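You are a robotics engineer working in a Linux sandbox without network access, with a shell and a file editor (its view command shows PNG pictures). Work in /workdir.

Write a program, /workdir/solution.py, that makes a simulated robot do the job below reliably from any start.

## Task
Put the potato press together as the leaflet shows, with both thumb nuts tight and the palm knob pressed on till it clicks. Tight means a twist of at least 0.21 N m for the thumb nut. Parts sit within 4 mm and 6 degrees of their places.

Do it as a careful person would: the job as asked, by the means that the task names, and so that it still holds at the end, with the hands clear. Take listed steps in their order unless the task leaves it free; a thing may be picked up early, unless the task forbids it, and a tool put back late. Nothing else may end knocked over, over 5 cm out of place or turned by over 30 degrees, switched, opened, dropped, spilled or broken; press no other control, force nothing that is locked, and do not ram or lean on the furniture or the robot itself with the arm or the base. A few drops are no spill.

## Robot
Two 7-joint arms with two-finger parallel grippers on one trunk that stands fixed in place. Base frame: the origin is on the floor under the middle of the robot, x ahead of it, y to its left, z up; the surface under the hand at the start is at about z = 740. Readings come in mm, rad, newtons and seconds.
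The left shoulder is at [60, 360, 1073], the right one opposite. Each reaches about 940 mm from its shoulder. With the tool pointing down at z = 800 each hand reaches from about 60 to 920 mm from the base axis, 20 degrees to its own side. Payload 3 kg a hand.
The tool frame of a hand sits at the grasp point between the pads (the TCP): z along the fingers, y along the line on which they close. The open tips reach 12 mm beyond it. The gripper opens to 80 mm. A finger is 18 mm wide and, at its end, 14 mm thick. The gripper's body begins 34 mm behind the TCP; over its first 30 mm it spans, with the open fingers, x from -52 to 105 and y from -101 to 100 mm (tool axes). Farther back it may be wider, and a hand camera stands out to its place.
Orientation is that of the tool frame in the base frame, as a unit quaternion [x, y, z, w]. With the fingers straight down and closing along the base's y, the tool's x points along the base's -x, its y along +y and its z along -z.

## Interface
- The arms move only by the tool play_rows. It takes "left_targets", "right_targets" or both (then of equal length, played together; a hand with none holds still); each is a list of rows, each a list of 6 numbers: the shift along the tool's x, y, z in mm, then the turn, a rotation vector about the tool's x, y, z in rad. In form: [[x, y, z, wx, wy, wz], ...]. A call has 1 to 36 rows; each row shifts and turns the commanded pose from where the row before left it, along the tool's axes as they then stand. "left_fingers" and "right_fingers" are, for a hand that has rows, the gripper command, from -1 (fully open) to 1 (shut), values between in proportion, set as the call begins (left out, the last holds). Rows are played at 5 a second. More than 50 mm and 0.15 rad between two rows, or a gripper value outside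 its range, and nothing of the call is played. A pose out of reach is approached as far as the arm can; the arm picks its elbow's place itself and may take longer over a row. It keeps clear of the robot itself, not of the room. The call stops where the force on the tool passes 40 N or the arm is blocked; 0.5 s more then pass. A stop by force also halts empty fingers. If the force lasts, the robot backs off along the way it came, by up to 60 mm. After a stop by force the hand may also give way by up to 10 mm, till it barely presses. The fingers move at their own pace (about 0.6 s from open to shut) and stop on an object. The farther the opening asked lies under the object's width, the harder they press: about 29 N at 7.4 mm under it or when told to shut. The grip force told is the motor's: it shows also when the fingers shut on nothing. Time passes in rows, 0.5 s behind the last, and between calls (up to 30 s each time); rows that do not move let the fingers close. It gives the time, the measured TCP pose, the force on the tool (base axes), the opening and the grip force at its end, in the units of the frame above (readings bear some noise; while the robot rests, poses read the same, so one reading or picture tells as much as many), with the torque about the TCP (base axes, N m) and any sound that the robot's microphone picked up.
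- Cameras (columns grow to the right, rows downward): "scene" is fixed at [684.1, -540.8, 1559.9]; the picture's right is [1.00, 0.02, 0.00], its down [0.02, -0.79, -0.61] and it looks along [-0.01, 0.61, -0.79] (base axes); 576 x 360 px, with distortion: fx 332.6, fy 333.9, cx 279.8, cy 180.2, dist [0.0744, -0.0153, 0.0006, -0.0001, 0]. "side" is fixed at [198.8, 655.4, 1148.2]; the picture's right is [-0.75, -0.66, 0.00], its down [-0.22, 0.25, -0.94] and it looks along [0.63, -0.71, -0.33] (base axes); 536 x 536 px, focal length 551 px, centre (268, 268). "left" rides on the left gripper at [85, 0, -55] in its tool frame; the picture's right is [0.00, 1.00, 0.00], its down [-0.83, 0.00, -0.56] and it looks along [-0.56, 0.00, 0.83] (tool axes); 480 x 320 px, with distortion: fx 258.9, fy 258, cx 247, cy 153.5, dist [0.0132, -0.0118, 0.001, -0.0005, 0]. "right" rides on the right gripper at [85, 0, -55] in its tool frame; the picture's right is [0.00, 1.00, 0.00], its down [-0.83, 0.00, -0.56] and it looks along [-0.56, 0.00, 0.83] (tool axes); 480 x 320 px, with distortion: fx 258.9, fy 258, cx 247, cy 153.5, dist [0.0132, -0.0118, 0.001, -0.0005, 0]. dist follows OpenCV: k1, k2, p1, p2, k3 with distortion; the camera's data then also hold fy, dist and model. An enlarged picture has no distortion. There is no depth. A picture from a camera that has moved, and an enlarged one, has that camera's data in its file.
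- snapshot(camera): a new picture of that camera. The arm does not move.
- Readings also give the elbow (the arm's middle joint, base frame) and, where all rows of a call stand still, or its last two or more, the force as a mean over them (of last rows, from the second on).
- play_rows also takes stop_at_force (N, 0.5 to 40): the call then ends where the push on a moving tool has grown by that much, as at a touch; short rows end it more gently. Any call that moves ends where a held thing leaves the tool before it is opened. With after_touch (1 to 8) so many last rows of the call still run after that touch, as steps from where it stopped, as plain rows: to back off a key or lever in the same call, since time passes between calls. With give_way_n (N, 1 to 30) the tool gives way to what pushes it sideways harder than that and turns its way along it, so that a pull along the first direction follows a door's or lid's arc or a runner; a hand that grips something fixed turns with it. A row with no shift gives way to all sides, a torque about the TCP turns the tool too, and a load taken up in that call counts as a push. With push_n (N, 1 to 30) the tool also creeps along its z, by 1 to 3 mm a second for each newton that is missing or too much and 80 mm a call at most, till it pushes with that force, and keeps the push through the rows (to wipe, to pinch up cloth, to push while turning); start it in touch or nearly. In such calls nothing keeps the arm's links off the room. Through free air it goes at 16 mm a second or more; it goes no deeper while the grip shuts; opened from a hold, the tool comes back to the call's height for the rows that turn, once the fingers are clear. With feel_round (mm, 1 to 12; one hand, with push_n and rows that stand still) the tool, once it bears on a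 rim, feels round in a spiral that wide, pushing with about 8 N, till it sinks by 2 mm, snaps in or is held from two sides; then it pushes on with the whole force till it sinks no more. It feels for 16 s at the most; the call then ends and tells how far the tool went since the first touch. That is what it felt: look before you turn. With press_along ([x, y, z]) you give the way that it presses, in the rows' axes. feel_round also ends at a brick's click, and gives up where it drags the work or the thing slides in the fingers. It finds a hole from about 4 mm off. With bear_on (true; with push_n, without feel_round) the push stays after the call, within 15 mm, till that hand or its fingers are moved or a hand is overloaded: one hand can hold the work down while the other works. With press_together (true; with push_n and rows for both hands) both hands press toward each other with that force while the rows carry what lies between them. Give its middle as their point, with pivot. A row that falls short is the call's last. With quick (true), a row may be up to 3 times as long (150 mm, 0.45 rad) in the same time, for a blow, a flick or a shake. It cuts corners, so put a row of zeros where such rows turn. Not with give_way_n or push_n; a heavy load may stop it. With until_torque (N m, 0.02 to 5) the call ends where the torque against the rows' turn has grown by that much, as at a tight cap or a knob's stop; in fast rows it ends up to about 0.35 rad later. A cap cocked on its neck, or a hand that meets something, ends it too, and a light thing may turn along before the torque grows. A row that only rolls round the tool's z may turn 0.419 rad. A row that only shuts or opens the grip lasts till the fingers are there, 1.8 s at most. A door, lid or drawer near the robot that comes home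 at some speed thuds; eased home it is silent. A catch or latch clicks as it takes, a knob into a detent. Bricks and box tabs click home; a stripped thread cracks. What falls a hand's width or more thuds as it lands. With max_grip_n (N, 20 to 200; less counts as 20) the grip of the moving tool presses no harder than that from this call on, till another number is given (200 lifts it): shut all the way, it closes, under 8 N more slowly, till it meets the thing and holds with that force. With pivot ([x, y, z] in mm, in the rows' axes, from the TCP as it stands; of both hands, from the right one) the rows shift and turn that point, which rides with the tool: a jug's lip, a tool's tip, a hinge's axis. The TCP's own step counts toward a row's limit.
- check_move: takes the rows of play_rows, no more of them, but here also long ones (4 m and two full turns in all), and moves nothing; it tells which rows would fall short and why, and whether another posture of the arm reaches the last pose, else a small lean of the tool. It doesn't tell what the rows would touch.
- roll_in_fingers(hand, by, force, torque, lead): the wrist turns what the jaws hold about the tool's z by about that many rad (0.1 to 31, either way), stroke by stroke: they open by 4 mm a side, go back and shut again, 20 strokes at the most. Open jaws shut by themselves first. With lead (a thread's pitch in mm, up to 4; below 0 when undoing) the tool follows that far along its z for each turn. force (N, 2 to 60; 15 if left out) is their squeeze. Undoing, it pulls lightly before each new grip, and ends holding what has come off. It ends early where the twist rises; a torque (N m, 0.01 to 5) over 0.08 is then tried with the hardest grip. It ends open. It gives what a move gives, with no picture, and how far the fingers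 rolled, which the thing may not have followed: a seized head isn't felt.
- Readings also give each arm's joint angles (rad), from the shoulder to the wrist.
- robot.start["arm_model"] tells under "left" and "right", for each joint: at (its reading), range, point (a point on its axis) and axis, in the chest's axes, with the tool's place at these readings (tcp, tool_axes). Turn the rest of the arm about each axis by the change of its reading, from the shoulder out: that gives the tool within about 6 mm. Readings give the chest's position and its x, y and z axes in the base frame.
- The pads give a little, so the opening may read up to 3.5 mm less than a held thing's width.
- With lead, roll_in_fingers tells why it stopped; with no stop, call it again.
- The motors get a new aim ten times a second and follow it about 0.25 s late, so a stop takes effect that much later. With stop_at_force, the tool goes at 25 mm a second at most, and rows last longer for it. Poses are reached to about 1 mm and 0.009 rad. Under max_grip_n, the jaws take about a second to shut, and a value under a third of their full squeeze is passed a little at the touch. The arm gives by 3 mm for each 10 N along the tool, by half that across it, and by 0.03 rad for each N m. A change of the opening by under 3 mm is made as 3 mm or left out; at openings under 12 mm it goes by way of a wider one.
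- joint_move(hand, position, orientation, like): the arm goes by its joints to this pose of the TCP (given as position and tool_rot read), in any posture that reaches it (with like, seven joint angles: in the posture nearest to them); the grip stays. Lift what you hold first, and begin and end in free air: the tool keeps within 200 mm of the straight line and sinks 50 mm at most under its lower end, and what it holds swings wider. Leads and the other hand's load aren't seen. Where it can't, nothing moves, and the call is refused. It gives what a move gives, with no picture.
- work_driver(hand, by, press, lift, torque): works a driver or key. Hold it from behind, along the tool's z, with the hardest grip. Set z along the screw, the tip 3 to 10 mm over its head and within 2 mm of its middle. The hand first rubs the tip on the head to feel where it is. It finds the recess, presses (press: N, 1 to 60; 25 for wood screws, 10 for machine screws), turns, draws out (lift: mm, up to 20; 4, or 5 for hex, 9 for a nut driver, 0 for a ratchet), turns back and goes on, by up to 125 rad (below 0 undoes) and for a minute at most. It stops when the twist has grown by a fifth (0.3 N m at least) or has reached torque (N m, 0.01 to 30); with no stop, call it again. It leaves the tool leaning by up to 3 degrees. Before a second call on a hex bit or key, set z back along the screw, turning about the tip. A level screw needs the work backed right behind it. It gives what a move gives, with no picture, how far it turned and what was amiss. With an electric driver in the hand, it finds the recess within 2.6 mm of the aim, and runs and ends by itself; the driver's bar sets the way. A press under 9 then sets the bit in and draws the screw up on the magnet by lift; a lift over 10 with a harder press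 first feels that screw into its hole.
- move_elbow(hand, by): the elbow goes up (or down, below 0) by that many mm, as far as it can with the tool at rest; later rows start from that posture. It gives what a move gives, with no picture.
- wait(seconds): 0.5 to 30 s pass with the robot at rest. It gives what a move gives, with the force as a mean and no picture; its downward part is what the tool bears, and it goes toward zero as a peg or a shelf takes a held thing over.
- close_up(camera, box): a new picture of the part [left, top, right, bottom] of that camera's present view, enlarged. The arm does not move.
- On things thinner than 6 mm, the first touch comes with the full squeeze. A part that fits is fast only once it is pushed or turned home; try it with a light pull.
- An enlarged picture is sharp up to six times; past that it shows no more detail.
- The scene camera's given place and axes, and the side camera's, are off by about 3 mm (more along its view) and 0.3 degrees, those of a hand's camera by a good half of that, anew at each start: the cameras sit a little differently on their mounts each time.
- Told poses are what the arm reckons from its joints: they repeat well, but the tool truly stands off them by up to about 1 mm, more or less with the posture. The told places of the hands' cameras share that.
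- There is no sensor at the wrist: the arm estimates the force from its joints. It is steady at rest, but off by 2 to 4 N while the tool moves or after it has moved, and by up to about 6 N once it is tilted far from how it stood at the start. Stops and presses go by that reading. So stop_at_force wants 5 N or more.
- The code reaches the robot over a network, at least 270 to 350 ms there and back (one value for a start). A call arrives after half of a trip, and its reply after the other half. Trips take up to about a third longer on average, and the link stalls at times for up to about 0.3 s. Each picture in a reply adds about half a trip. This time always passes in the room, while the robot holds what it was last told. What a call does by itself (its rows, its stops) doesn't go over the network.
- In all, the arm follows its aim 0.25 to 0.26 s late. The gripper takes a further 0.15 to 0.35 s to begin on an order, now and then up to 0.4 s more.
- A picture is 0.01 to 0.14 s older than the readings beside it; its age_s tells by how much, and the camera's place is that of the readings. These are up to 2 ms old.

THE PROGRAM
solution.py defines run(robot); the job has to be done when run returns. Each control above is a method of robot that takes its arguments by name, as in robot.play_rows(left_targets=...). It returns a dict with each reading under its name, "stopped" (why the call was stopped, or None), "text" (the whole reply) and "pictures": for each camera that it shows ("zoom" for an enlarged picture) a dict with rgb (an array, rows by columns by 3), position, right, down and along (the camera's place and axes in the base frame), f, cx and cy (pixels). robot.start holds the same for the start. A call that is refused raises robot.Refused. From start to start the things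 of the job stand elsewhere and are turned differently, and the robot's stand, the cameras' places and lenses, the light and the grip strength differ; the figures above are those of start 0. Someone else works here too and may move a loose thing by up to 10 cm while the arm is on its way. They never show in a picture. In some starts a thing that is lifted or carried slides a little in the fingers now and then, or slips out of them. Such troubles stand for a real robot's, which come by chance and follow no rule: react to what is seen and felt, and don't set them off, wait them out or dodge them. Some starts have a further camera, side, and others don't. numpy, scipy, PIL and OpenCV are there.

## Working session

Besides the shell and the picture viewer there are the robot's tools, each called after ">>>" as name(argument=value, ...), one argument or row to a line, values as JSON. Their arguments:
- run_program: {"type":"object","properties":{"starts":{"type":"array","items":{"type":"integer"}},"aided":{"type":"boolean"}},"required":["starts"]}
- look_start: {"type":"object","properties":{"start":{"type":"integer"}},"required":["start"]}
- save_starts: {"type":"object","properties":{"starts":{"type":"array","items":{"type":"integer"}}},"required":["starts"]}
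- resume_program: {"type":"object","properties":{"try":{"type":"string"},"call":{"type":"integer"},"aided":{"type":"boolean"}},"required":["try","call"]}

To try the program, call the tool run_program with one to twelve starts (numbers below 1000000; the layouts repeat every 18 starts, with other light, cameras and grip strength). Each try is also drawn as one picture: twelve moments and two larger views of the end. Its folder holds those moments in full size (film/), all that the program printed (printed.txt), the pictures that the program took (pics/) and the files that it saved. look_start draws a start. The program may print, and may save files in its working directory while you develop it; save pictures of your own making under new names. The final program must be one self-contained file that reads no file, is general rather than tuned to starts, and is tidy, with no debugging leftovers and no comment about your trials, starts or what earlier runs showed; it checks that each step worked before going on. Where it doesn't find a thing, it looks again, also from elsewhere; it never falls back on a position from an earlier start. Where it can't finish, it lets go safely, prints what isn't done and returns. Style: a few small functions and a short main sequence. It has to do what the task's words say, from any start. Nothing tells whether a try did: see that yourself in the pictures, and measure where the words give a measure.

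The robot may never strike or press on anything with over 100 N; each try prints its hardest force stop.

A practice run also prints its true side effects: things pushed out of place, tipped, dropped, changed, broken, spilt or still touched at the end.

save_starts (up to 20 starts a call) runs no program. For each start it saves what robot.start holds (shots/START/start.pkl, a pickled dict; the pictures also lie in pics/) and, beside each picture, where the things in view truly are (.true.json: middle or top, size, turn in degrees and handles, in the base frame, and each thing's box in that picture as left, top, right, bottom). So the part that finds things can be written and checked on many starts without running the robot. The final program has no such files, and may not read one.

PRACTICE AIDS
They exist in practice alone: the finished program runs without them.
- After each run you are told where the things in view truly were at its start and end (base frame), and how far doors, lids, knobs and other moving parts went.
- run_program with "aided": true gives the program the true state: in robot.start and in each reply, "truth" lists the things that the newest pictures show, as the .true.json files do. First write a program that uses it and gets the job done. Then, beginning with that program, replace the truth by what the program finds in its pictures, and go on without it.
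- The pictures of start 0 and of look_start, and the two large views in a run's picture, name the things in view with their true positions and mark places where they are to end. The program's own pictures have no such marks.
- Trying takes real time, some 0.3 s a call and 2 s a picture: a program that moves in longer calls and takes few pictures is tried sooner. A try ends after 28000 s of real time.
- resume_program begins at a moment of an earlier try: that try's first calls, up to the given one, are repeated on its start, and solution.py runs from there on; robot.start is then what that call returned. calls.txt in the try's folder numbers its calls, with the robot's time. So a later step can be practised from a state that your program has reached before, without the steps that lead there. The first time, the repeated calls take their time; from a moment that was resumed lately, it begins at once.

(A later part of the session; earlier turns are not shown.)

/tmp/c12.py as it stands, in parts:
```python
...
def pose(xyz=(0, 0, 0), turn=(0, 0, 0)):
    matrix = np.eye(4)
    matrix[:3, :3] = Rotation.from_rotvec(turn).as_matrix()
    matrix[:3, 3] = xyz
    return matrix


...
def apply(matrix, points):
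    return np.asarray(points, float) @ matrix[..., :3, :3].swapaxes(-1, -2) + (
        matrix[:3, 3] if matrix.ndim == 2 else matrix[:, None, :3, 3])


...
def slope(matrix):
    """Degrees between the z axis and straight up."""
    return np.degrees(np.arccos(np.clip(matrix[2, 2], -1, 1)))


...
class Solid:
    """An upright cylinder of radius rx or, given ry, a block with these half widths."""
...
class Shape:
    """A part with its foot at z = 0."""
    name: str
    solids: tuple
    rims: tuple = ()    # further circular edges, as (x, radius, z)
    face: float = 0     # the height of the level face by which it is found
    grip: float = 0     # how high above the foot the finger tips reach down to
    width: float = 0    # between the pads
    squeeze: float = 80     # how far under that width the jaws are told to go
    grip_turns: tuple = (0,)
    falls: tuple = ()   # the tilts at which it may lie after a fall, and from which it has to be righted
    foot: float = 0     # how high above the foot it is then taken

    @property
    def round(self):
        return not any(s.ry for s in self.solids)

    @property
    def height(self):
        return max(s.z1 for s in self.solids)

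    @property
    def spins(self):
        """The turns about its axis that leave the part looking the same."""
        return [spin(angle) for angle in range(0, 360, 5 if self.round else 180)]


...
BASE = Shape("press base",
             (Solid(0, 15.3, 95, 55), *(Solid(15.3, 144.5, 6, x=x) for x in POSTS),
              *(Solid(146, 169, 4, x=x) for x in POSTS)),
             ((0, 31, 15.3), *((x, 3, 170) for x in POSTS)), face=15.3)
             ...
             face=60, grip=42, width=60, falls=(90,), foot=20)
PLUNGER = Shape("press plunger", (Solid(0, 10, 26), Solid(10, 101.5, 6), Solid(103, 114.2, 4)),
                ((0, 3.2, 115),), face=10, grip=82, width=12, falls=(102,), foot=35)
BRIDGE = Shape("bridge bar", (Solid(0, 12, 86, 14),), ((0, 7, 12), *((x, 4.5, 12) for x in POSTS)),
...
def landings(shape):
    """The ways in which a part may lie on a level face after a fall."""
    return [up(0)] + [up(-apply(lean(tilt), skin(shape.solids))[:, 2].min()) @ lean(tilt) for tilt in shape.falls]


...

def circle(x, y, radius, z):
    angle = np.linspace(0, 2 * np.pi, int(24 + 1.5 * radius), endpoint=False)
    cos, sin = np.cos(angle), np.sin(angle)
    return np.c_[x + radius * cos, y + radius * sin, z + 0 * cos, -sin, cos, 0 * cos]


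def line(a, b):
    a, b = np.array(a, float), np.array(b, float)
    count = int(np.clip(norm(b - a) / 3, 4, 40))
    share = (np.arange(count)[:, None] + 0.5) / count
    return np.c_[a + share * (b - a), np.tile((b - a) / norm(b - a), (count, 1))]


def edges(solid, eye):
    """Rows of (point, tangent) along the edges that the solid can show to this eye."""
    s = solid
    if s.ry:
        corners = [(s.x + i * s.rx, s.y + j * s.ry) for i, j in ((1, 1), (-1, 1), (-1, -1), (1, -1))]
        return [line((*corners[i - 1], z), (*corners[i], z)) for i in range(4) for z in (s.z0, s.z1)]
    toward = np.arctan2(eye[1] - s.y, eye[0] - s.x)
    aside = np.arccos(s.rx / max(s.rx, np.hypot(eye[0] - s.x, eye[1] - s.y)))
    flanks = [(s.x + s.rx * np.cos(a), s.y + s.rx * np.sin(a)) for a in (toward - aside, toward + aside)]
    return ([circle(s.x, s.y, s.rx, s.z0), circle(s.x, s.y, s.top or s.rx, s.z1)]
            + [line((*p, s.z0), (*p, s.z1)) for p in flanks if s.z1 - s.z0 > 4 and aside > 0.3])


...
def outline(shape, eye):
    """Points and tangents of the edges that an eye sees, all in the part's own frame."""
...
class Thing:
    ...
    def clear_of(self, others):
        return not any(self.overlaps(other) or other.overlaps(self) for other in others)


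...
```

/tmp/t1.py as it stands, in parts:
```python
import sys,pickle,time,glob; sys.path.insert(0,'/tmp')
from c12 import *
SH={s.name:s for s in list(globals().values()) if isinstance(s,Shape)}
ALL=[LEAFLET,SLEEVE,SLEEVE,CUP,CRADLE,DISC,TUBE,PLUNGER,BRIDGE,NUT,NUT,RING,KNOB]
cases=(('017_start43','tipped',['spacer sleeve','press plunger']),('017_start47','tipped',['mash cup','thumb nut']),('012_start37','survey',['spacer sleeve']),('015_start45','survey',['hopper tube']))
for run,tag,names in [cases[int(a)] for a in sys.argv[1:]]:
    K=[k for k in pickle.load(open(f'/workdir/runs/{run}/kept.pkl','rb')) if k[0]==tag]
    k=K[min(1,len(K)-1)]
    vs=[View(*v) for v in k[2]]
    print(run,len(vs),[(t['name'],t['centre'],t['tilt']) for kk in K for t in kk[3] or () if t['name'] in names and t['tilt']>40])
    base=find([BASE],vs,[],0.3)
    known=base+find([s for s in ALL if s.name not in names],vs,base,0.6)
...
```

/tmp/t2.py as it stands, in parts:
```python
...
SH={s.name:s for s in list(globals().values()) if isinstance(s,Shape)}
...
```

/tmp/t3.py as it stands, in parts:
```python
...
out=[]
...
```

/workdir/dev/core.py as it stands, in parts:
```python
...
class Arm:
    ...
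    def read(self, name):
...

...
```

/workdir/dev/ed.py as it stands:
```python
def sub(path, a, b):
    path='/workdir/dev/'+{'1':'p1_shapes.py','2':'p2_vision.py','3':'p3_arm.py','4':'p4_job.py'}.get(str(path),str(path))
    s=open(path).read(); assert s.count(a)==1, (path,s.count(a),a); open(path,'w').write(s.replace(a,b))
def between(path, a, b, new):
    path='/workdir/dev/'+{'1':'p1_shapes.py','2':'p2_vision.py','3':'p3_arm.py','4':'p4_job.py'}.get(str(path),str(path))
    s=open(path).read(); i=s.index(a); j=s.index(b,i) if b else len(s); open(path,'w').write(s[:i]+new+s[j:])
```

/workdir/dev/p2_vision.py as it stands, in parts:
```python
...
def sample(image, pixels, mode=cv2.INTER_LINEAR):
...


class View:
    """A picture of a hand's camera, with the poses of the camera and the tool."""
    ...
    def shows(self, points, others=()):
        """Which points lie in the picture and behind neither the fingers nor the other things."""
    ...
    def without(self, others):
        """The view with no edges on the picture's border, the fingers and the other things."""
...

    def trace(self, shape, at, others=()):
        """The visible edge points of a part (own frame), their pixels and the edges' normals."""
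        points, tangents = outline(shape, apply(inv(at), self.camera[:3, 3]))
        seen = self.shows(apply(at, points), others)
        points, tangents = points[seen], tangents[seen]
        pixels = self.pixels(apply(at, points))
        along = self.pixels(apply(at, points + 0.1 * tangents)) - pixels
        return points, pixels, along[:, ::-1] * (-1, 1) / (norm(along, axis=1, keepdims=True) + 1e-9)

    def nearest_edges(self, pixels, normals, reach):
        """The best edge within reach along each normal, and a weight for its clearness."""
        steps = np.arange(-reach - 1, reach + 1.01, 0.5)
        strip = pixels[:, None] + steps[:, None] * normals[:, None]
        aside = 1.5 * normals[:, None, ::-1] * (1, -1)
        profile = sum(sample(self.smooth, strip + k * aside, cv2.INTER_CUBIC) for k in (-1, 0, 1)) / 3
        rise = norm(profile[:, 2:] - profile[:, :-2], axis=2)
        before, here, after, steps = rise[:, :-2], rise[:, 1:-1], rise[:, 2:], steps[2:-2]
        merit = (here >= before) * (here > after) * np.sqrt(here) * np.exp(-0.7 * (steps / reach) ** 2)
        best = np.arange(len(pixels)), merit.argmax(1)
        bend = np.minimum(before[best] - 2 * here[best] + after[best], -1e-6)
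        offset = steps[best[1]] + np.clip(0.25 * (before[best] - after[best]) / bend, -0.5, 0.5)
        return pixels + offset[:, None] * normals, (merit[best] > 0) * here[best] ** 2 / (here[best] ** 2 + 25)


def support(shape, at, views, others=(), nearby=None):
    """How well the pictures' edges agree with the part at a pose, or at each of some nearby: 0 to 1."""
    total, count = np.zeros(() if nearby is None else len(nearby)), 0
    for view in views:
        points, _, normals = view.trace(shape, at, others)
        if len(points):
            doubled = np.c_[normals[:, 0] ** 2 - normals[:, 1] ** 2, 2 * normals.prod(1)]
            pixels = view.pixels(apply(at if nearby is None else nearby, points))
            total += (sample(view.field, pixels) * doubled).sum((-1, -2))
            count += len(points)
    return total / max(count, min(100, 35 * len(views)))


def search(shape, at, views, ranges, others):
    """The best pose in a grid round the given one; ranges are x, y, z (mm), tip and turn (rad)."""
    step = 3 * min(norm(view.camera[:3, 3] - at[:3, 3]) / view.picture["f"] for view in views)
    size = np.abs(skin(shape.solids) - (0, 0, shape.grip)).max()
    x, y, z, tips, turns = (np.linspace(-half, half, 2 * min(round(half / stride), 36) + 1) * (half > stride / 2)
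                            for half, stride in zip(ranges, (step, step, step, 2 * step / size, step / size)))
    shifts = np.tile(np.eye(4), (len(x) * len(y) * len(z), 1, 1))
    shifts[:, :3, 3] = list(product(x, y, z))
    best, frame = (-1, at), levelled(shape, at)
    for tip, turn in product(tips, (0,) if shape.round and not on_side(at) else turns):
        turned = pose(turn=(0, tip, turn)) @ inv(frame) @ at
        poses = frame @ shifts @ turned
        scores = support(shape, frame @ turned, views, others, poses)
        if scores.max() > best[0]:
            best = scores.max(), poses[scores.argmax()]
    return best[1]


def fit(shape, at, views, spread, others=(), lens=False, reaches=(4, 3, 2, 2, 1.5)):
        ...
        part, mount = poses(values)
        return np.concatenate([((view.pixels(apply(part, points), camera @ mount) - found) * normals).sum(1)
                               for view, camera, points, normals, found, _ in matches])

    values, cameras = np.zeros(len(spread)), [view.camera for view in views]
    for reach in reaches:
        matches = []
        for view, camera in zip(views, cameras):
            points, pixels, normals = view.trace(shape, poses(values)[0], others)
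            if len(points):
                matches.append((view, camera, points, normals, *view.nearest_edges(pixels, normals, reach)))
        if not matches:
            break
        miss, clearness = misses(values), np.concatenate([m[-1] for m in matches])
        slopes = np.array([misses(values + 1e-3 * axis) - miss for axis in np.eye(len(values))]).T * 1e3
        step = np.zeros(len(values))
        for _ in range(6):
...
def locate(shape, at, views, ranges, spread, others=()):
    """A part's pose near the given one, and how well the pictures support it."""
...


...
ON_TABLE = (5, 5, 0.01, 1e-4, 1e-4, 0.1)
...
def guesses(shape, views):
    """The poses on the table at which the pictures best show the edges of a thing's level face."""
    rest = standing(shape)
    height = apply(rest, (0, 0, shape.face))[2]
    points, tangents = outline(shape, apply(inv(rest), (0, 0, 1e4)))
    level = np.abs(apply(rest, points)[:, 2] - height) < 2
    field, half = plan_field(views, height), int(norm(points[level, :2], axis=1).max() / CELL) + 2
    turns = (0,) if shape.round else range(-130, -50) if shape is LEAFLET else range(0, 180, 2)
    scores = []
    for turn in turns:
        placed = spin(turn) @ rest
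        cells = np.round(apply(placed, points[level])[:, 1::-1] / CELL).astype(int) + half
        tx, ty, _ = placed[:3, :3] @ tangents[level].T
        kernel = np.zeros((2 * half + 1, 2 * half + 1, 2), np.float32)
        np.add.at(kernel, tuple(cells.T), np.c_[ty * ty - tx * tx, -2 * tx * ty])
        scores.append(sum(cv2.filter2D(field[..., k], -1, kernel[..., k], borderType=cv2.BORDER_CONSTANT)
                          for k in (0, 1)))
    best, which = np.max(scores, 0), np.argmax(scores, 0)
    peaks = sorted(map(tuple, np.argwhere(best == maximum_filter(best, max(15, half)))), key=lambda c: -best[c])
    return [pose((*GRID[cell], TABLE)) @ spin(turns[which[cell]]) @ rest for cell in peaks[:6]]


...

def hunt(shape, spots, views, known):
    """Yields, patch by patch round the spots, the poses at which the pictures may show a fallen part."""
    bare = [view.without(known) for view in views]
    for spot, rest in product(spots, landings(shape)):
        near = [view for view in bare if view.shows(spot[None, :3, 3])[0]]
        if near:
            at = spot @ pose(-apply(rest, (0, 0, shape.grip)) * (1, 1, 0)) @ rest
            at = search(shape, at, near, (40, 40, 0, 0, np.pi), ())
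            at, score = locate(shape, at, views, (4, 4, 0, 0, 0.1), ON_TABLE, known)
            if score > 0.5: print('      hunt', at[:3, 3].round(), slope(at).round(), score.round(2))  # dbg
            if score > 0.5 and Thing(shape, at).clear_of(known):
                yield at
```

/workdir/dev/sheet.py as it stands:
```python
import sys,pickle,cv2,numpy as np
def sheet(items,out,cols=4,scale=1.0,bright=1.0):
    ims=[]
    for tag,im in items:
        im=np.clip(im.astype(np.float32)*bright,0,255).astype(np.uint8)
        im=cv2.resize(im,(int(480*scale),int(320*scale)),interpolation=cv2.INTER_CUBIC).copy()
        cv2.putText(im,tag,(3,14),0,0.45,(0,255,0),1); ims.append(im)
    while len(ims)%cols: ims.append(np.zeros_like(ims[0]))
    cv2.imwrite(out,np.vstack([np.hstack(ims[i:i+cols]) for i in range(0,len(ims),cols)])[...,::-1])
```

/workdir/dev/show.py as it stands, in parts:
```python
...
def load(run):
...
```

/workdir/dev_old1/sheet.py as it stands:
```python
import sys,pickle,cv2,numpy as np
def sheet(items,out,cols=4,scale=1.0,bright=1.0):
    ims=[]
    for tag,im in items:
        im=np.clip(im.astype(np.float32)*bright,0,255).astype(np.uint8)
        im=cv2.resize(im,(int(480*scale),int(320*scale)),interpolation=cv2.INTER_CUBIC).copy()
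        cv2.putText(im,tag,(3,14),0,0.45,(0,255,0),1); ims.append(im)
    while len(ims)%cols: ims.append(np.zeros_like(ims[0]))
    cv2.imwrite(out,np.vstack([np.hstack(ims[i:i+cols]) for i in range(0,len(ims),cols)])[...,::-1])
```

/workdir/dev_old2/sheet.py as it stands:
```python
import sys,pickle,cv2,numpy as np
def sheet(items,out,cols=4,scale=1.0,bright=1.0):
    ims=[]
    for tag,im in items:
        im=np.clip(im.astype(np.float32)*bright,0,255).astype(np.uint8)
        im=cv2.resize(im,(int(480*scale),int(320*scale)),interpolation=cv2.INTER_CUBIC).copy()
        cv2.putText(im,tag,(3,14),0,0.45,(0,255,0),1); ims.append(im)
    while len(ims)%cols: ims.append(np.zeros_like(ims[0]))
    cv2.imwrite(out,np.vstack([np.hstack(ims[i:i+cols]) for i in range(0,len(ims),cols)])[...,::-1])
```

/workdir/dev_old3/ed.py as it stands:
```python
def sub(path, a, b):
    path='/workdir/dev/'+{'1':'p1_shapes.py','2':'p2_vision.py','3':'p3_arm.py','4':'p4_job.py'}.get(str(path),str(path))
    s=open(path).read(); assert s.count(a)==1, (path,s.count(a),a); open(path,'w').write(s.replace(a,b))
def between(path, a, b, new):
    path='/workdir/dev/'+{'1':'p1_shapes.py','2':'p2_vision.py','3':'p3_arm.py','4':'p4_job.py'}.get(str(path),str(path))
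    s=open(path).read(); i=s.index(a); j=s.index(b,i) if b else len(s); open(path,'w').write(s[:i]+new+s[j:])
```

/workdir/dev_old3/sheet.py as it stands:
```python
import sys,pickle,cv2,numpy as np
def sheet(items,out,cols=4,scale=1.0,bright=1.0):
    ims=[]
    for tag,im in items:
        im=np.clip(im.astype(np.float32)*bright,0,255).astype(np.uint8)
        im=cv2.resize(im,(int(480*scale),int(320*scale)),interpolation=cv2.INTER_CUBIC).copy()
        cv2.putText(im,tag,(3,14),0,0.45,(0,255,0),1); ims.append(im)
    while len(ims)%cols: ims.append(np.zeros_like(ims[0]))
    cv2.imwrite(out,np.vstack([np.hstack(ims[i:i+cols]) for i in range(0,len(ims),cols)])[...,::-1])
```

View /workdir/pics/a.png

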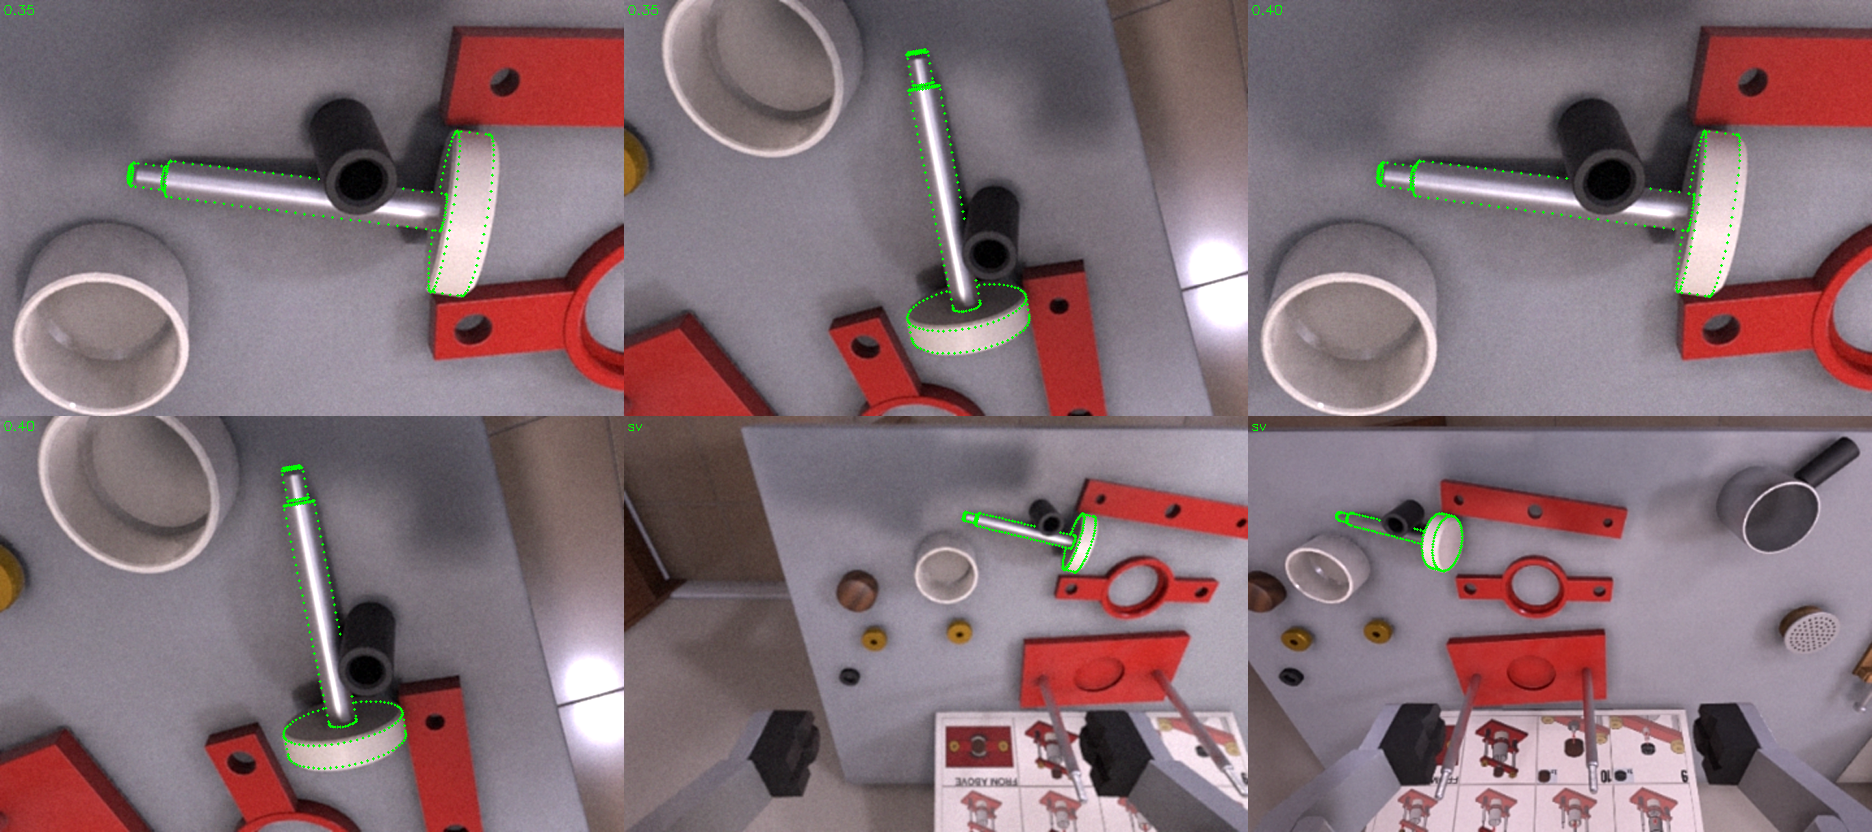

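```bash
cd /workdir/dev && python3 - <<'E'
from ed import *
between(1,'def circle(','def edges(','''def circle(x, y, radius, z):
    count = int(24 + 1.5 * radius)
    angle, piece = np.linspace(0, 2 * np.pi, count, endpoint=False), 2 * np.pi * radius / count
    cos, sin = np.cos(angle), np.sin(angle)
    return np.c_[x + radius * cos, y + radius * sin, z + 0 * cos, -piece * sin, piece * cos, 0 * cos]


def line(a, b):
    a, b = np.array(a, float), np.array(b, float)
    count = int(np.clip(norm(b - a) / 3, 4, 40))
    share = (np.arange(count)[:, None] + 0.5) / count
    return np.c_[a + share * (b - a), np.tile((b - a) / count, (count, 1))]


''')
sub(1,'"""Rows of (point, tangent) along the edges that the solid can show to this eye."""','"""Rows of (point, short piece of the edge there) along the edges that the solid can show to this eye."""')
between(2,'    def trace(','    def nearest_edges','''    def trace(self, shape, at, others=()):
        """The visible edge points of a part (own frame), their pixels, the normals and the lengths there."""
        points, tangents = outline(shape, apply(inv(at), self.camera[:3, 3]))
        seen = self.shows(apply(at, points), others)
        points, tangents = points[seen], tangents[seen]
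        pixels = self.pixels(apply(at, points))
        along = 20 * (self.pixels(apply(at, points + tangents / 20)) - pixels)
        lengths = norm(along, axis=1, keepdims=True) + 1e-9
        return points, pixels, along[:, ::-1] * (-1, 1) / lengths, lengths

''')
between(2,'def support(','def search(','''def support(shape, at, views, others=(), nearby=None):
    """Which share of the part's outline lies on edges in the pictures, at a pose or at each of some nearby."""
    total, length = np.zeros(() if nearby is None else len(nearby)), 0
    for view in views:
        points, _, normals, lengths = view.trace(shape, at, others)
        if len(points):
            doubled = np.c_[normals[:, 0] ** 2 - normals[:, 1] ** 2, 2 * normals.prod(1)] * lengths
            pixels = view.pixels(apply(at if nearby is None else nearby, points))
            total += (sample(view.field, pixels) * doubled).sum((-1, -2))
            length += lengths.sum()
    return total / max(length, 14 * shape.solids[0].rx)


''')
sub(2,'points, pixels, normals = view.trace','points, pixels, normals, _ = view.trace')
sub(2,'''        tx, ty, _ = placed[:3, :3] @ tangents[level].T
''','''        tx, ty, _ = placed[:3, :3] @ tangents[level].T / norm(tangents[level], axis=1)
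''')
sub(1,'(Solid(0, 10, 26), Solid(10, 101.5, 6)','(Solid(1.5, 10, 26), Solid(10, 101.5, 6)')
E
cat p1_shapes.py p2_vision.py > /tmp/c12.py; python3 /tmp/t3.py; python3 /tmp/t2.py; cat > /tmp/t4.py <<'E'
exec(open('/tmp/t2.py').read().split('out=[]')[0])
import collections
S=collections.defaultdict(list)
for d in sorted(glob.glob('/workdir/runs/01[45]*')):
    for f in pickle.load(open(d+'/fits.pkl','rb')):
        s=SH[f['shape']]; sp=f['spread']
        kind='seen' if tuple(sp)==ON_TABLE else 'check' if sp[2]==3 else 'base' if s is BASE else 'grip' if sp[2]==0.2 else 'held'
        S[kind,s.name.split()[-1]].append(round(float(support(s,f['at'],[View(*v) for v in f['views']],[Thing(SH[n],p) for n,p in f['others']])),2))
for k in sorted(S): print(k,sorted(S[k])[:6],max(S[k]))
E
python3 /tmp/t4.py
```

```text
[576.7   7.2 767.7] 102.00006936196654 -99.7648452840232 0.39685628287822816 [np.float64(0.38), np.float64(0.41), np.float64(0.1), np.float64(0.0), np.float64(0.0), np.float64(0.43), np.float64(0.0), np.float64(0.0), np.float64(0.0), np.float64(0.37)] 0.4284510737277288
[576.2   6.9 769. ] 103.95328018705851 -99.09070323262034 0.4722298756777499 [np.float64(0.49), np.float64(0.45), np.float64(0.08), np.float64(0.0), np.float64(0.0), np.float64(0.42), np.float64(0.0), np.float64(0.0), np.float64(0.0), np.float64(0.38)] 0.4144288855082833
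43 spacer sleeve [510.0, 344.0, 751.0] 90 [(0, np.float64(0.14)), (90, np.float64(0.84)), (90, np.float64(0.84))]
43 press plunger [569.0, -46.0, 756.0] 102 [(0, np.float64(0.04)), (102, np.float64(0.42)), (78, np.float64(0.22))]
46 mash cup [630.0, 164.0, 759.0] 180 [(0, np.float64(0.64)), (90, np.float64(0.22)), (90, np.float64(0.17)), (180, np.float64(0.79))]
47 mash cup [706.0, 236.0, 770.0] 90 [(0, np.float64(0.25)), (90, np.float64(0.72)), (90, np.float64(0.66)), (180, np.float64(0.28))]
47 thumb nut [685.0, -168.0, 747.0] 180 [(0, np.float64(0.81)), (180, np.float64(0.84))]
47 thumb nut [493.0, -115.0, 747.0] 180 [(0, np.float64(0.8)), (180, np.float64(0.87))]
('base', 'base') [0.07, 0.07, 0.1, 0.13, 0.14, 0.33] 0.86
('check', 'bar') [0.83, 0.84, 0.86, 0.89] 0.89
('check', 'cradle') [0.65, 0.67, 0.68, 0.68, 0.69, 0.69] 0.7
('check', 'cup') [0.92, 0.92, 0.92, 0.93, 0.93, 0.93] 0.95
('check', 'disc') [0.87, 0.87, 0.93, 0.96, 0.97, 0.98] 0.99
('check', 'knob') [0.82, 0.84] 0.84
('check', 'nut') [0.67, 0.67, 0.69, 0.78, 0.79, 0.8] 0.81
('check', 'plunger') [0.5, 0.5, 0.52, 0.57] 0.57
('check', 'ring') [0.85, 0.88] 0.88
('check', 'sleeve') [0.81, 0.82, 0.82, 0.82, 0.82, 0.83] 0.93
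('check', 'tube') [0.73, 0.74, 0.76, 0.76, 0.77, 0.78] 0.8
('grip', 'bar') [0.62, 0.64, 0.66, 0.69] 0.69
('grip', 'cradle') [0.73, 0.74, 0.74, 0.74, 0.74, 0.75] 0.77
('grip', 'cup') [0.49, 0.71, 0.71, 0.72, 0.72, 0.73] 0.8
('grip', 'disc') [0.53, 0.56, 0.66, 0.69, 0.72, 0.72] 0.83
('grip', 'knob') [0.64, 0.65] 0.65
('grip', 'nut') [0.44, 0.68, 0.81, 0.81, 0.81, 0.82] 0.89
('grip', 'plunger') [0.55, 0.57, 0.58, 0.59, 0.59, 0.6] 0.68
('grip', 'ring') [0.35, 0.51] 0.51
('grip', 'sleeve') [0.48, 0.63, 0.69, 0.7, 0.7, 0.71] 0.97
('grip', 'tube') [0.52, 0.59, 0.61, 0.63, 0.65, 0.65] 0.7
('held', 'bar') [0.52, 0.57, 0.62, 0.64, 0.66, 0.66] 0.69
('held', 'cradle') [0.7, 0.7, 0.7, 0.72, 0.72, 0.73] 0.79
('held', 'cup') [0.49, 0.58, 0.6, 0.61, 0.64, 0.65] 0.8
('held', 'disc') [0.64, 0.66, 0.66, 0.68, 0.71, 0.71] 0.86
('held', 'knob') [0.64, 0.64, 0.66, 0.69] 0.69
('held', 'nut') [0.65, 0.66, 0.67, 0.69, 0.74, 0.77] 0.92
('held', 'plunger') [0.59, 0.64, 0.65, 0.66, 0.67, 0.68] 0.82
('held', 'ring') [0.47, 0.54, 0.56, 0.56] 0.56
('held', 'sleeve') [0.65, 0.74, 0.76, 0.77, 0.78, 0.78] 0.97
('held', 'tube') [0.54, 0.61, 0.61, 0.61, 0.62, 0.63] 0.75
('seen', 'bar') [0.67, 0.67, 0.69, 0.7] 0.7
('seen', 'base') [0.59, 0.6, 0.61, 0.61, 0.61, 0.61] 0.77
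('seen', 'cradle') [0.07, 0.76, 0.76, 0.76, 0.76, 0.77] 0.79
('seen', 'cup') [0.08, 0.65, 0.75, 0.76, 0.78, 0.81] 0.89
('seen', 'disc') [0.64, 0.67, 0.69, 0.7, 0.7, 0.71] 0.77
('seen', 'knob') [0.73, 0.76] 0.76
('seen', 'nut') [0.24, 0.5, 0.76, 0.77, 0.78, 0.79] 0.86
('seen', 'plunger') [0.58, 0.63, 0.63, 0.65, 0.67, 0.67] 0.7
('seen', 'ring') [0.83, 0.91] 0.91
('seen', 'sleeve') [0.02, 0.04, 0.06, 0.7, 0.72, 0.73] 0.94
('seen', 'tube') [0.12, 0.59, 0.61, 0.62, 0.62, 0.63] 0.69
```

```bash
cd /workdir/dev && python3 - <<'E'
from ed import *
between(2,'def support(','def search(','''def support(shape, at, views, others=(), nearby=None):
    """Which share of the part's outline lies on edges in the pictures, at a pose or at each of some nearby.

    Edges in the outline's main direction count less, so that a long straight edge does not pass for a part.
    """
    total, length = np.zeros(() if nearby is None else len(nearby)), 0
    for view in views:
        points, _, normals, lengths = view.trace(shape, at, others)
        if len(points):
            doubled = np.c_[normals[:, 0] ** 2 - normals[:, 1] ** 2, 2 * normals.prod(1)]
            weights = lengths * (1 - doubled @ np.average(doubled, 0, lengths)) ** 2
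            pixels = view.pixels(apply(at if nearby is None else nearby, points))
            total += (sample(view.field, pixels) * doubled).sum(-1) @ weights
            length += weights.sum()
    return total / max(length, 150)


''')
sub(2,'''        lengths = norm(along, axis=1, keepdims=True) + 1e-9
        return points, pixels, along[:, ::-1] * (-1, 1) / lengths, lengths
''','''        lengths = norm(along, axis=1) + 1e-9
        return points, pixels, along[:, ::-1] * (-1, 1) / lengths[:, None], lengths
''')
sub(2,'if score > 0.5: print','if score > 0.35: print')
E
cat p1_shapes.py p2_vision.py > /tmp/c12.py; sed -i "s/k=K\[min(1,len(K)-1)\]/k=K[-1]/" /tmp/t1.py; (python3 /tmp/t1.py 0 2 > /tmp/o0 2>&1 &  python3 /tmp/t1.py 1 3 > /tmp/o1 2>&1; wait); grep -v YIELD /tmp/o0 /tmp/o1 -h | tr -s ' ' | sed 's/ hunt//' | paste -sd' ' | fold -w 230
```

```text
017_start43 8 [('spacer sleeve', [510.0, 344.0, 751.0], 90), ('press plunger', [569.0, -46.0, 756.0], 102)] ['press base', 'leaflet', 'bridge bar', 'palm knob', 'ricing disc', 'thumb nut', 'thumb nut', 'hopper cradle', 'mash cup',
 'buffer ring', 'hopper tube']  [ 484. -275. 751.] 90.0 0.4  [ 483. -275. 751.] 90.0 0.4  [484. -59. 751.] 90.0 0.38  [554. -31. 740.] 0.0 0.72  [526. -11. 751.] 90.0 0.37  [484. 86. 751.] 90.0 0.36  [526. 216. 751.] 90.0 0.36  [4
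96. 359. 751.] 90.0 0.68  [747. -13. 751.] 90.0 0.44  [737. 155. 751.] 90.0 0.35  [705. -17. 751.] 90.0 0.44  [807. -16. 751.] 90.0 0.39  [793. 170. 751.] 90.0 0.4  [851. 285. 751.] 90.0 0.49  [847. 245. 751.] 90.0 0.48 87.1120588
7794495  [451. -74. 768.] 102.0 0.41  [457. 218. 768.] 102.0 0.37  [578. 9. 768.] 102.0 0.36  [688. 392. 740.] 0.0 0.39 277.60641050338745 012_start37 8 [('spacer sleeve', [779.0, 126.0, 751.0], 90), ('spacer sleeve', [779.0, 126.
0, 751.0], 90)] ['press base', 'leaflet', 'ricing disc', 'mash cup', 'bridge bar', 'palm knob', 'thumb nut', 'thumb nut', 'hopper cradle', 'buffer ring', 'hopper tube', 'press plunger']  [ 525. -261. 751.] 90.0 0.38  [485. -84. 75
1.] 90.0 0.36  [526. -6. 751.] 90.0 0.39  [485. 58. 751.] 90.0 0.35  [665. 426. 751.] 90.0 0.41  [ 740. -104. 751.] 90.0 0.67  [743. 65. 751.] 90.0 0.44  [ 698. -104. 751.] 90.0 0.63  [801. 73. 751.] 90.0 0.53  [799. 132. 751.] 90
.0 0.85  [799. 132. 751.] 90.0 0.85  [763. 411. 751.] 90.0 0.36  [801. 73. 751.] 90.0 0.53  [800. 31. 751.] 90.0 0.53  [767. 430. 751.] 90.0 0.44  [ 982. -238. 751.] 90.0 0.36 92.07508873939514 017_start47 8 [('mash cup', [706.0, 
236.0, 770.0], 90), ('thumb nut', [685.0, -168.0, 747.0], 180), ('thumb nut', [493.0, -115.0, 747.0], 180)] ['press base', 'leaflet', 'spacer sleeve', 'bridge bar', 'palm knob', 'buffer ring', 'ricing disc']  [513. 400. 770.] 90.0
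 0.36  [720. 225. 770.] 90.0 0.76  [ 860. -137. 770.] 90.0 0.43  [854. 121. 770.] 90.0 0.4 153.0083611011505  [ 493. -119. 740.] 0.0 0.43  [ 491. -114. 755.] 180.0 0.72  [ 491. -115. 740.] 0.0 0.75  [ 492. -114. 755.] 180.0 0.72  
[564. 259. 740.] 0.0 0.53  [569. 263. 755.] 180.0 0.58  [ 683. -167. 740.] 0.0 0.77  [ 684. -168. 755.] 180.0 0.71  [707. 119. 755.] 180.0 0.38  [707. 119. 755.] 180.0 0.38  [ 763. -275. 740.] 0.0 0.57  [ 764. -276. 755.] 180.0 0.
56  [ 851. -136. 755.] 180.0 0.36 30.166569471359253 015_start45 8 [('hopper tube', [793.0, 215.0, 770.0], 90), ('hopper tube', [793.0, 215.0, 770.0], 90)] ['press base', 'leaflet', 'bridge bar', 'palm knob', 'thumb nut', 'thumb n
ut', 'buffer ring', 'press plunger']  [596. 473. 770.] 90.0 0.41  [725. -22. 740.] 0.0 0.69  [726. -22. 740.] 0.0 0.68  [808. 241. 770.] 90.0 0.62  [778. 189. 770.] 90.0 0.62  [782. 476. 770.] 90.0 0.36  [ 867. -153. 770.] 90.0 0.
45  [866. -86. 770.] 90.0 0.39  [778. 189. 770.] 90.0 0.62  [755. 445. 770.] 90.0 0.41  [1049. 402. 770.] 90.0 0.39 200.26796174049377
```

```bash
cd /workdir/dev && python3 /tmp/t3.py | sed 's/np.float64//g'; python3 /tmp/t2.py | sed 's/np.float64//g'; python3 /tmp/t4.py | paste -sd' ' | tr -d "'" | fold -w 230
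```

```text
[576.7   7.2 767.7] 102.00006936196654 -99.7648452840232 0.38402886825053956 [(0.38), (0.39), (0.19), (0.0), (0.0), (0.43), (0.0), (0.0), (0.0), (0.43)] 0.416633601139239
[576.2   6.9 769. ] 103.95328018705851 -99.09070323262034 0.4670093917974412 [(0.49), (0.44), (0.14), (0.0), (0.0), (0.42), (0.0), (0.0), (0.0), (0.43)] 0.40007445125675817
43 spacer sleeve [510.0, 344.0, 751.0] 90 [(0, (0.15)), (90, (0.82)), (90, (0.79))]
43 press plunger [569.0, -46.0, 756.0] 102 [(0, (0.02)), (102, (0.4)), (78, (0.18))]
46 mash cup [630.0, 164.0, 759.0] 180 [(0, (0.65)), (90, (0.3)), (90, (0.28)), (180, (0.79))]
47 mash cup [706.0, 236.0, 770.0] 90 [(0, (0.25)), (90, (0.74)), (90, (0.78)), (180, (0.28))]
47 thumb nut [685.0, -168.0, 747.0] 180 [(0, (0.8)), (180, (0.84))]
47 thumb nut [493.0, -115.0, 747.0] 180 [(0, (0.79)), (180, (0.87))]
(base, base) [0.28, 0.3, 0.36, 0.42, 0.45, 0.49] 0.88 (check, bar) [0.88, 0.88, 0.9, 0.92] 0.92 (check, cradle) [0.63, 0.64, 0.64, 0.65, 0.65, 0.65] 0.69 (check, cup) [0.91, 0.92, 0.92, 0.92, 0.92, 0.93] 0.95 (check, disc) [0.76, 
0.96, 0.97, 0.98, 0.98, 0.99] 0.99 (check, knob) [0.82, 0.84] 0.84 (check, nut) [0.64, 0.65, 0.66, 0.76, 0.77, 0.77] 0.79 (check, plunger) [0.38, 0.43, 0.43, 0.47] 0.47 (check, ring) [0.85, 0.88] 0.88 (check, sleeve) [0.75, 0.75, 
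0.77, 0.77, 0.78, 0.78] 0.93 (check, tube) [0.73, 0.74, 0.76, 0.76, 0.77, 0.78] 0.8 (grip, bar) [0.93, 0.94, 0.95, 0.95] 0.95 (grip, cradle) [0.67, 0.68, 0.68, 0.69, 0.69, 0.7] 0.73 (grip, cup) [0.61, 0.71, 0.73, 0.73, 0.73, 0.75]
 0.82 (grip, disc) [0.48, 0.56, 0.57, 0.58, 0.63, 0.67] 0.71 (grip, knob) [0.71, 0.78] 0.78 (grip, nut) [0.36, 0.37, 0.73, 0.76, 0.77, 0.8] 0.86 (grip, plunger) [0.49, 0.5, 0.5, 0.51, 0.52, 0.54] 0.59 (grip, ring) [0.28, 0.46] 0.4
6 (grip, sleeve) [0.48, 0.63, 0.64, 0.75, 0.76, 0.76] 0.97 (grip, tube) [0.58, 0.63, 0.63, 0.65, 0.65, 0.65] 0.72 (held, bar) [0.66, 0.72, 0.91, 0.92, 0.92, 0.93] 0.96 (held, cradle) [0.65, 0.65, 0.67, 0.67, 0.68, 0.69] 0.74 (held
, cup) [0.58, 0.6, 0.62, 0.63, 0.64, 0.65] 0.82 (held, disc) [0.56, 0.58, 0.61, 0.63, 0.63, 0.64] 0.78 (held, knob) [0.72, 0.72, 0.78, 0.78] 0.78 (held, nut) [0.3, 0.39, 0.58, 0.63, 0.65, 0.73] 0.9 (held, plunger) [0.56, 0.58, 0.5
9, 0.63, 0.63, 0.64] 0.82 (held, ring) [0.35, 0.47, 0.49, 0.54] 0.54 (held, sleeve) [0.62, 0.73, 0.79, 0.8, 0.81, 0.81] 0.97 (held, tube) [0.6, 0.63, 0.64, 0.65, 0.65, 0.66] 0.77 (seen, bar) [0.94, 0.95, 0.97, 0.97] 0.97 (seen, ba
se) [0.56, 0.56, 0.57, 0.58, 0.59, 0.6] 0.77 (seen, cradle) [0.07, 0.7, 0.7, 0.71, 0.72, 0.72] 0.75 (seen, cup) [0.09, 0.65, 0.74, 0.74, 0.77, 0.79] 0.88 (seen, disc) [0.6, 0.63, 0.65, 0.65, 0.66, 0.67] 0.76 (seen, knob) [0.73, 0.
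73] 0.73 (seen, nut) [0.25, 0.5, 0.67, 0.74, 0.75, 0.77] 0.85 (seen, plunger) [0.41, 0.55, 0.56, 0.59, 0.59, 0.61] 0.64 (seen, ring) [0.86, 0.92] 0.92 (seen, sleeve) [0.03, 0.04, 0.07, 0.69, 0.71, 0.72] 0.94 (seen, tube) [0.12, 0.
59, 0.6, 0.6, 0.63, 0.64] 0.69
```

```bash
cd /workdir/dev && python3 - <<'E'
from ed import *
between(2,'def support(','def search(','''def support(shape, at, views, others=(), nearby=None):
    """Which share of the part's outline lies on edges in the pictures, at a pose or at each of some nearby."""
    total, length = np.zeros(() if nearby is None else len(nearby)), 0
    for view in views:
        points, _, normals, lengths = view.trace(shape, at, others)
        if len(points):
            doubled = np.c_[normals[:, 0] ** 2 - normals[:, 1] ** 2, 2 * normals.prod(1)]
            pixels = view.pixels(apply(at if nearby is None else nearby, points))
            total += (sample(view.field, pixels) * doubled).sum(-1) @ lengths
            length += lengths.sum()
    return total / max(length, 150)


def evidence(shape, at, views, others):
    """Like support, but the more so the longer the outline is that agrees."""
    return (support(shape, at, views, others) - 0.35) * sum(view.trace(shape, at, others)[3].sum() for view in views)


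''')
between(2,'def hunt(',None,'''def hunt(shape, spots, views, known):
    """Yields the poses round the spots at which the pictures may show a fallen part, the doubtful ones last."""
    bare, doubtful = [view.without(known) for view in views], []
    for spot, rest in product(spots, landings(shape)):
        near = [view for view in bare if view.shows(spot[None, :3, 3])[0]]
        if near:
            at = spot @ pose(-apply(rest, (0, 0, shape.grip)) * (1, 1, 0)) @ rest
            at = search(shape, at, near, (40, 40, 0, 0, np.pi), ())
            at, score = locate(shape, at, views, (4, 4, 0, 0, 0.1), ON_TABLE, known)
            if score > shape.clear - 0.2 and Thing(shape, at).clear_of(known):
                if score > shape.clear - 0.1: print('      hunt', at[:3, 3].round(), slope(at).round(), score.round(2))  # dbg
                if score > shape.clear:
                    yield at
                else:
                    doubtful.append((score, at))
    yield from (at for _, at in sorted(doubtful, key=lambda entry: -entry[0]))
''')
sub(1,'''    foot: float = 0     # how high above the foot it is then taken
''','''    foot: float = 0     # how high above the foot it is then taken
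    plain: float = 0.56     # with this share of its outline in the pictures, it is plain to see
''')
sub(1,'falls=(102,), foot=35)','falls=(103,), foot=35, plain=0.4)')
s=open('p2_vision.py').read().replace('shape.clear ','shape.plain ').replace('shape.clear:','shape.plain:'); open('p2_vision.py','w').write(s)
E
cat p1_shapes.py p2_vision.py > /tmp/c12.py; python3 /tmp/t4.py | paste -sd' ' | tr -d "'" | fold -w 230 | head -3; grep -n 'plain\|clear' p2_vision.py | head -20
```

```text
(base, base) [0.44, 0.45, 0.53, 0.54, 0.56, 0.58] 0.86 (check, bar) [0.83, 0.84, 0.86, 0.89] 0.89 (check, cradle) [0.65, 0.67, 0.68, 0.68, 0.69, 0.69] 0.7 (check, cup) [0.92, 0.92, 0.92, 0.93, 0.93, 0.93] 0.95 (check, disc) [0.96,
 0.97, 0.98, 0.99, 0.99, 0.99] 0.99 (check, knob) [0.82, 0.84] 0.84 (check, nut) [0.67, 0.67, 0.69, 0.78, 0.79, 0.8] 0.81 (check, plunger) [0.5, 0.5, 0.52, 0.57] 0.57 (check, ring) [0.85, 0.88] 0.88 (check, sleeve) [0.81, 0.82, 0.
82, 0.82, 0.82, 0.83] 0.93 (check, tube) [0.73, 0.74, 0.76, 0.76, 0.77, 0.78] 0.8 (grip, bar) [0.94, 0.94, 0.95, 0.95] 0.95 (grip, cradle) [0.73, 0.74, 0.74, 0.74, 0.74, 0.75] 0.77 (grip, cup) [0.49, 0.71, 0.71, 0.72, 0.72, 0.73] 
11:    """Each pixel's edge as a vector at twice its angle; its length nears 1 at a clear edge."""
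83:        """The best edge within reach along each normal, and a weight for its clearness."""
160:        miss, clearness = misses(values), np.concatenate([m[-1] for m in matches])
164:            weights = 0.5 * clearness / (1 + ((miss + slopes @ step) / (0.3 * reach)) ** 2)
229:        if missing and score > least and thing.clear_of(known + found):
244:            if score > shape.plain - 0.2 and Thing(shape, at).clear_of(known):
245:                if score > shape.plain - 0.1: print('      hunt', at[:3, 3].round(), slope(at).round(), score.round(2))  # dbg
246:                if score > shape.plain:
```

```bash
cd /workdir && for f in runs/01[45]*/printed.txt; do awk -v f=$f '/^[a-z]+ [a-z]+ -?[0-9]+ time/{n=$2} /^   pick/{if($NF>13 && n!="disc"){print f,n,$0; c=6}} {if(c-->0 && $1!="pick" && ($1=="down"||$1=="the"||$1=="SHORT"||$1=="held")) print "      ",substr($0,1,150)}' $f; done
```

```text
runs/014_start36/printed.txt cup    pick left [916.7 256.8 776.3] -35.0 tilt -36.0 cost 15.0
          held [ 0.99  0.04 -2.19] [ 0.   1.4 -0. ] 0.49 58.2 #20 true [-0.0, -1.0] z -0 tilt 1
runs/014_start39/printed.txt sleeve    pick left [930.1 254.2 784.1] -35.0 tilt -42.0 cost 20.4
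          held [ 0.5  -0.01  0.3 ] [ 0.  -1.9  0. ] 0.85 21.3 #12 true [-4.0, 3.0] z 0 tilt 0
          down [ 69.5  -0.7 128.8] [-1.3, -0.4, 0.1] {'stopped': 'stopped in row 2 (left hand): the force on the tool changed by as much', 'time': 169.7}
runs/014_start39/printed.txt cup    pick left [748.  131.  774.8] -65.0 tilt -6.0 cost 17.3
          held [-0.    0.05  0.02] [ 0. -0. -0.] 0.72 59.7 #18 true [-1.0, 1.0] z -0 tilt 0
          down [ 0.   0.  11.5] [-1.1, 0.3, 4.4] {'time': 208.3}
runs/014_start41/printed.txt sleeve    pick left [931.4 258.6 784.1] -35.0 tilt -42.0 cost 20.5
          held [ 0.3  0.  -0. ] [-0.   0.1  0. ] 0.9 20.5 #12 true [0.0, 0.0] z -0 tilt 0
          down [69.5 -0.5 98.5] [3.8, -1.0, 2.3] {'time': 181.9}
runs/014_start42/printed.txt cup    pick left [801.  303.2 774.8] -35.0 tilt -6.0 cost 16.6
          held [-0.01  0.02  0.02] [-0.   0.1  0. ] 0.67 59.5 #17 true [0.0, -0.0] z -0 tilt 0
          down [ 0.1 -0.1 10.2] [-0.8, 0.5, 1.5] {'stopped': 'stopped in row 2 (left hand): the force on the tool changed by as much', 'time': 207.6}
runs/014_start44/printed.txt cup    pick left [765.5 339.1 774.8] -25.0 tilt -6.0 cost 17.1
          held [-0.03  0.05  0.02] [ 0.1  0.  -0. ] 0.67 59.6 #18 true [0.0, 0.0] z -0 tilt 0
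          down [ 0.2 -0.   9.4] [1.6, 1.0, 0.4] {'time': 231.4}
runs/015_start46/printed.txt nut    pick right [ 908.2 -315.2  757.7] 30.0 tilt -24.0 cost 17.7
          held [-1.05  0.11  0.16] [ 0.1  0.1 -0. ] 0.77 28.5 #62 true [-1.0, -0.0] z -0 tilt 0
runs/015_start48/printed.txt cup    pick left [756.6 140.3 774.8] -55.0 tilt -6.0 cost 17.1
          held [-0.    0.03  0.  ] [0.1 0.  0. ] 0.63 59.1 #17 true [0.0, -0.0] z 0 tilt 0
          down [ 0.1 -0.5 10.1] [0.7, -0.6, 2.7] {'time': 234.3}
runs/015_start48/printed.txt tube    pick left [911.1 257.5 796.7] -25.0 tilt -24.0 cost 16.3
          held [-0.23  0.04  0.08] [ 0.1 -0.1  0. ] 0.67 59.4 #35 true [0.0, -0.0] z -0 tilt 0
          down [ 0.4 -0.3 63.5] [-1.3, 0.5, 3.5] {'time': 353.6}
runs/015_start49/printed.txt cup    pick left [746.2 147.  774.8] -30.0 tilt -6.0 cost 17.5
          held [-0.05  0.07  0.04] [ 0.1  0.  -0. ] 0.66 59.5 #18 true [-0.0, 1.0] z -0 tilt 0
          down [-0.1 -0.2 10. ] [-0.2, 0.3, 1.6] {'time': 229.9}
```

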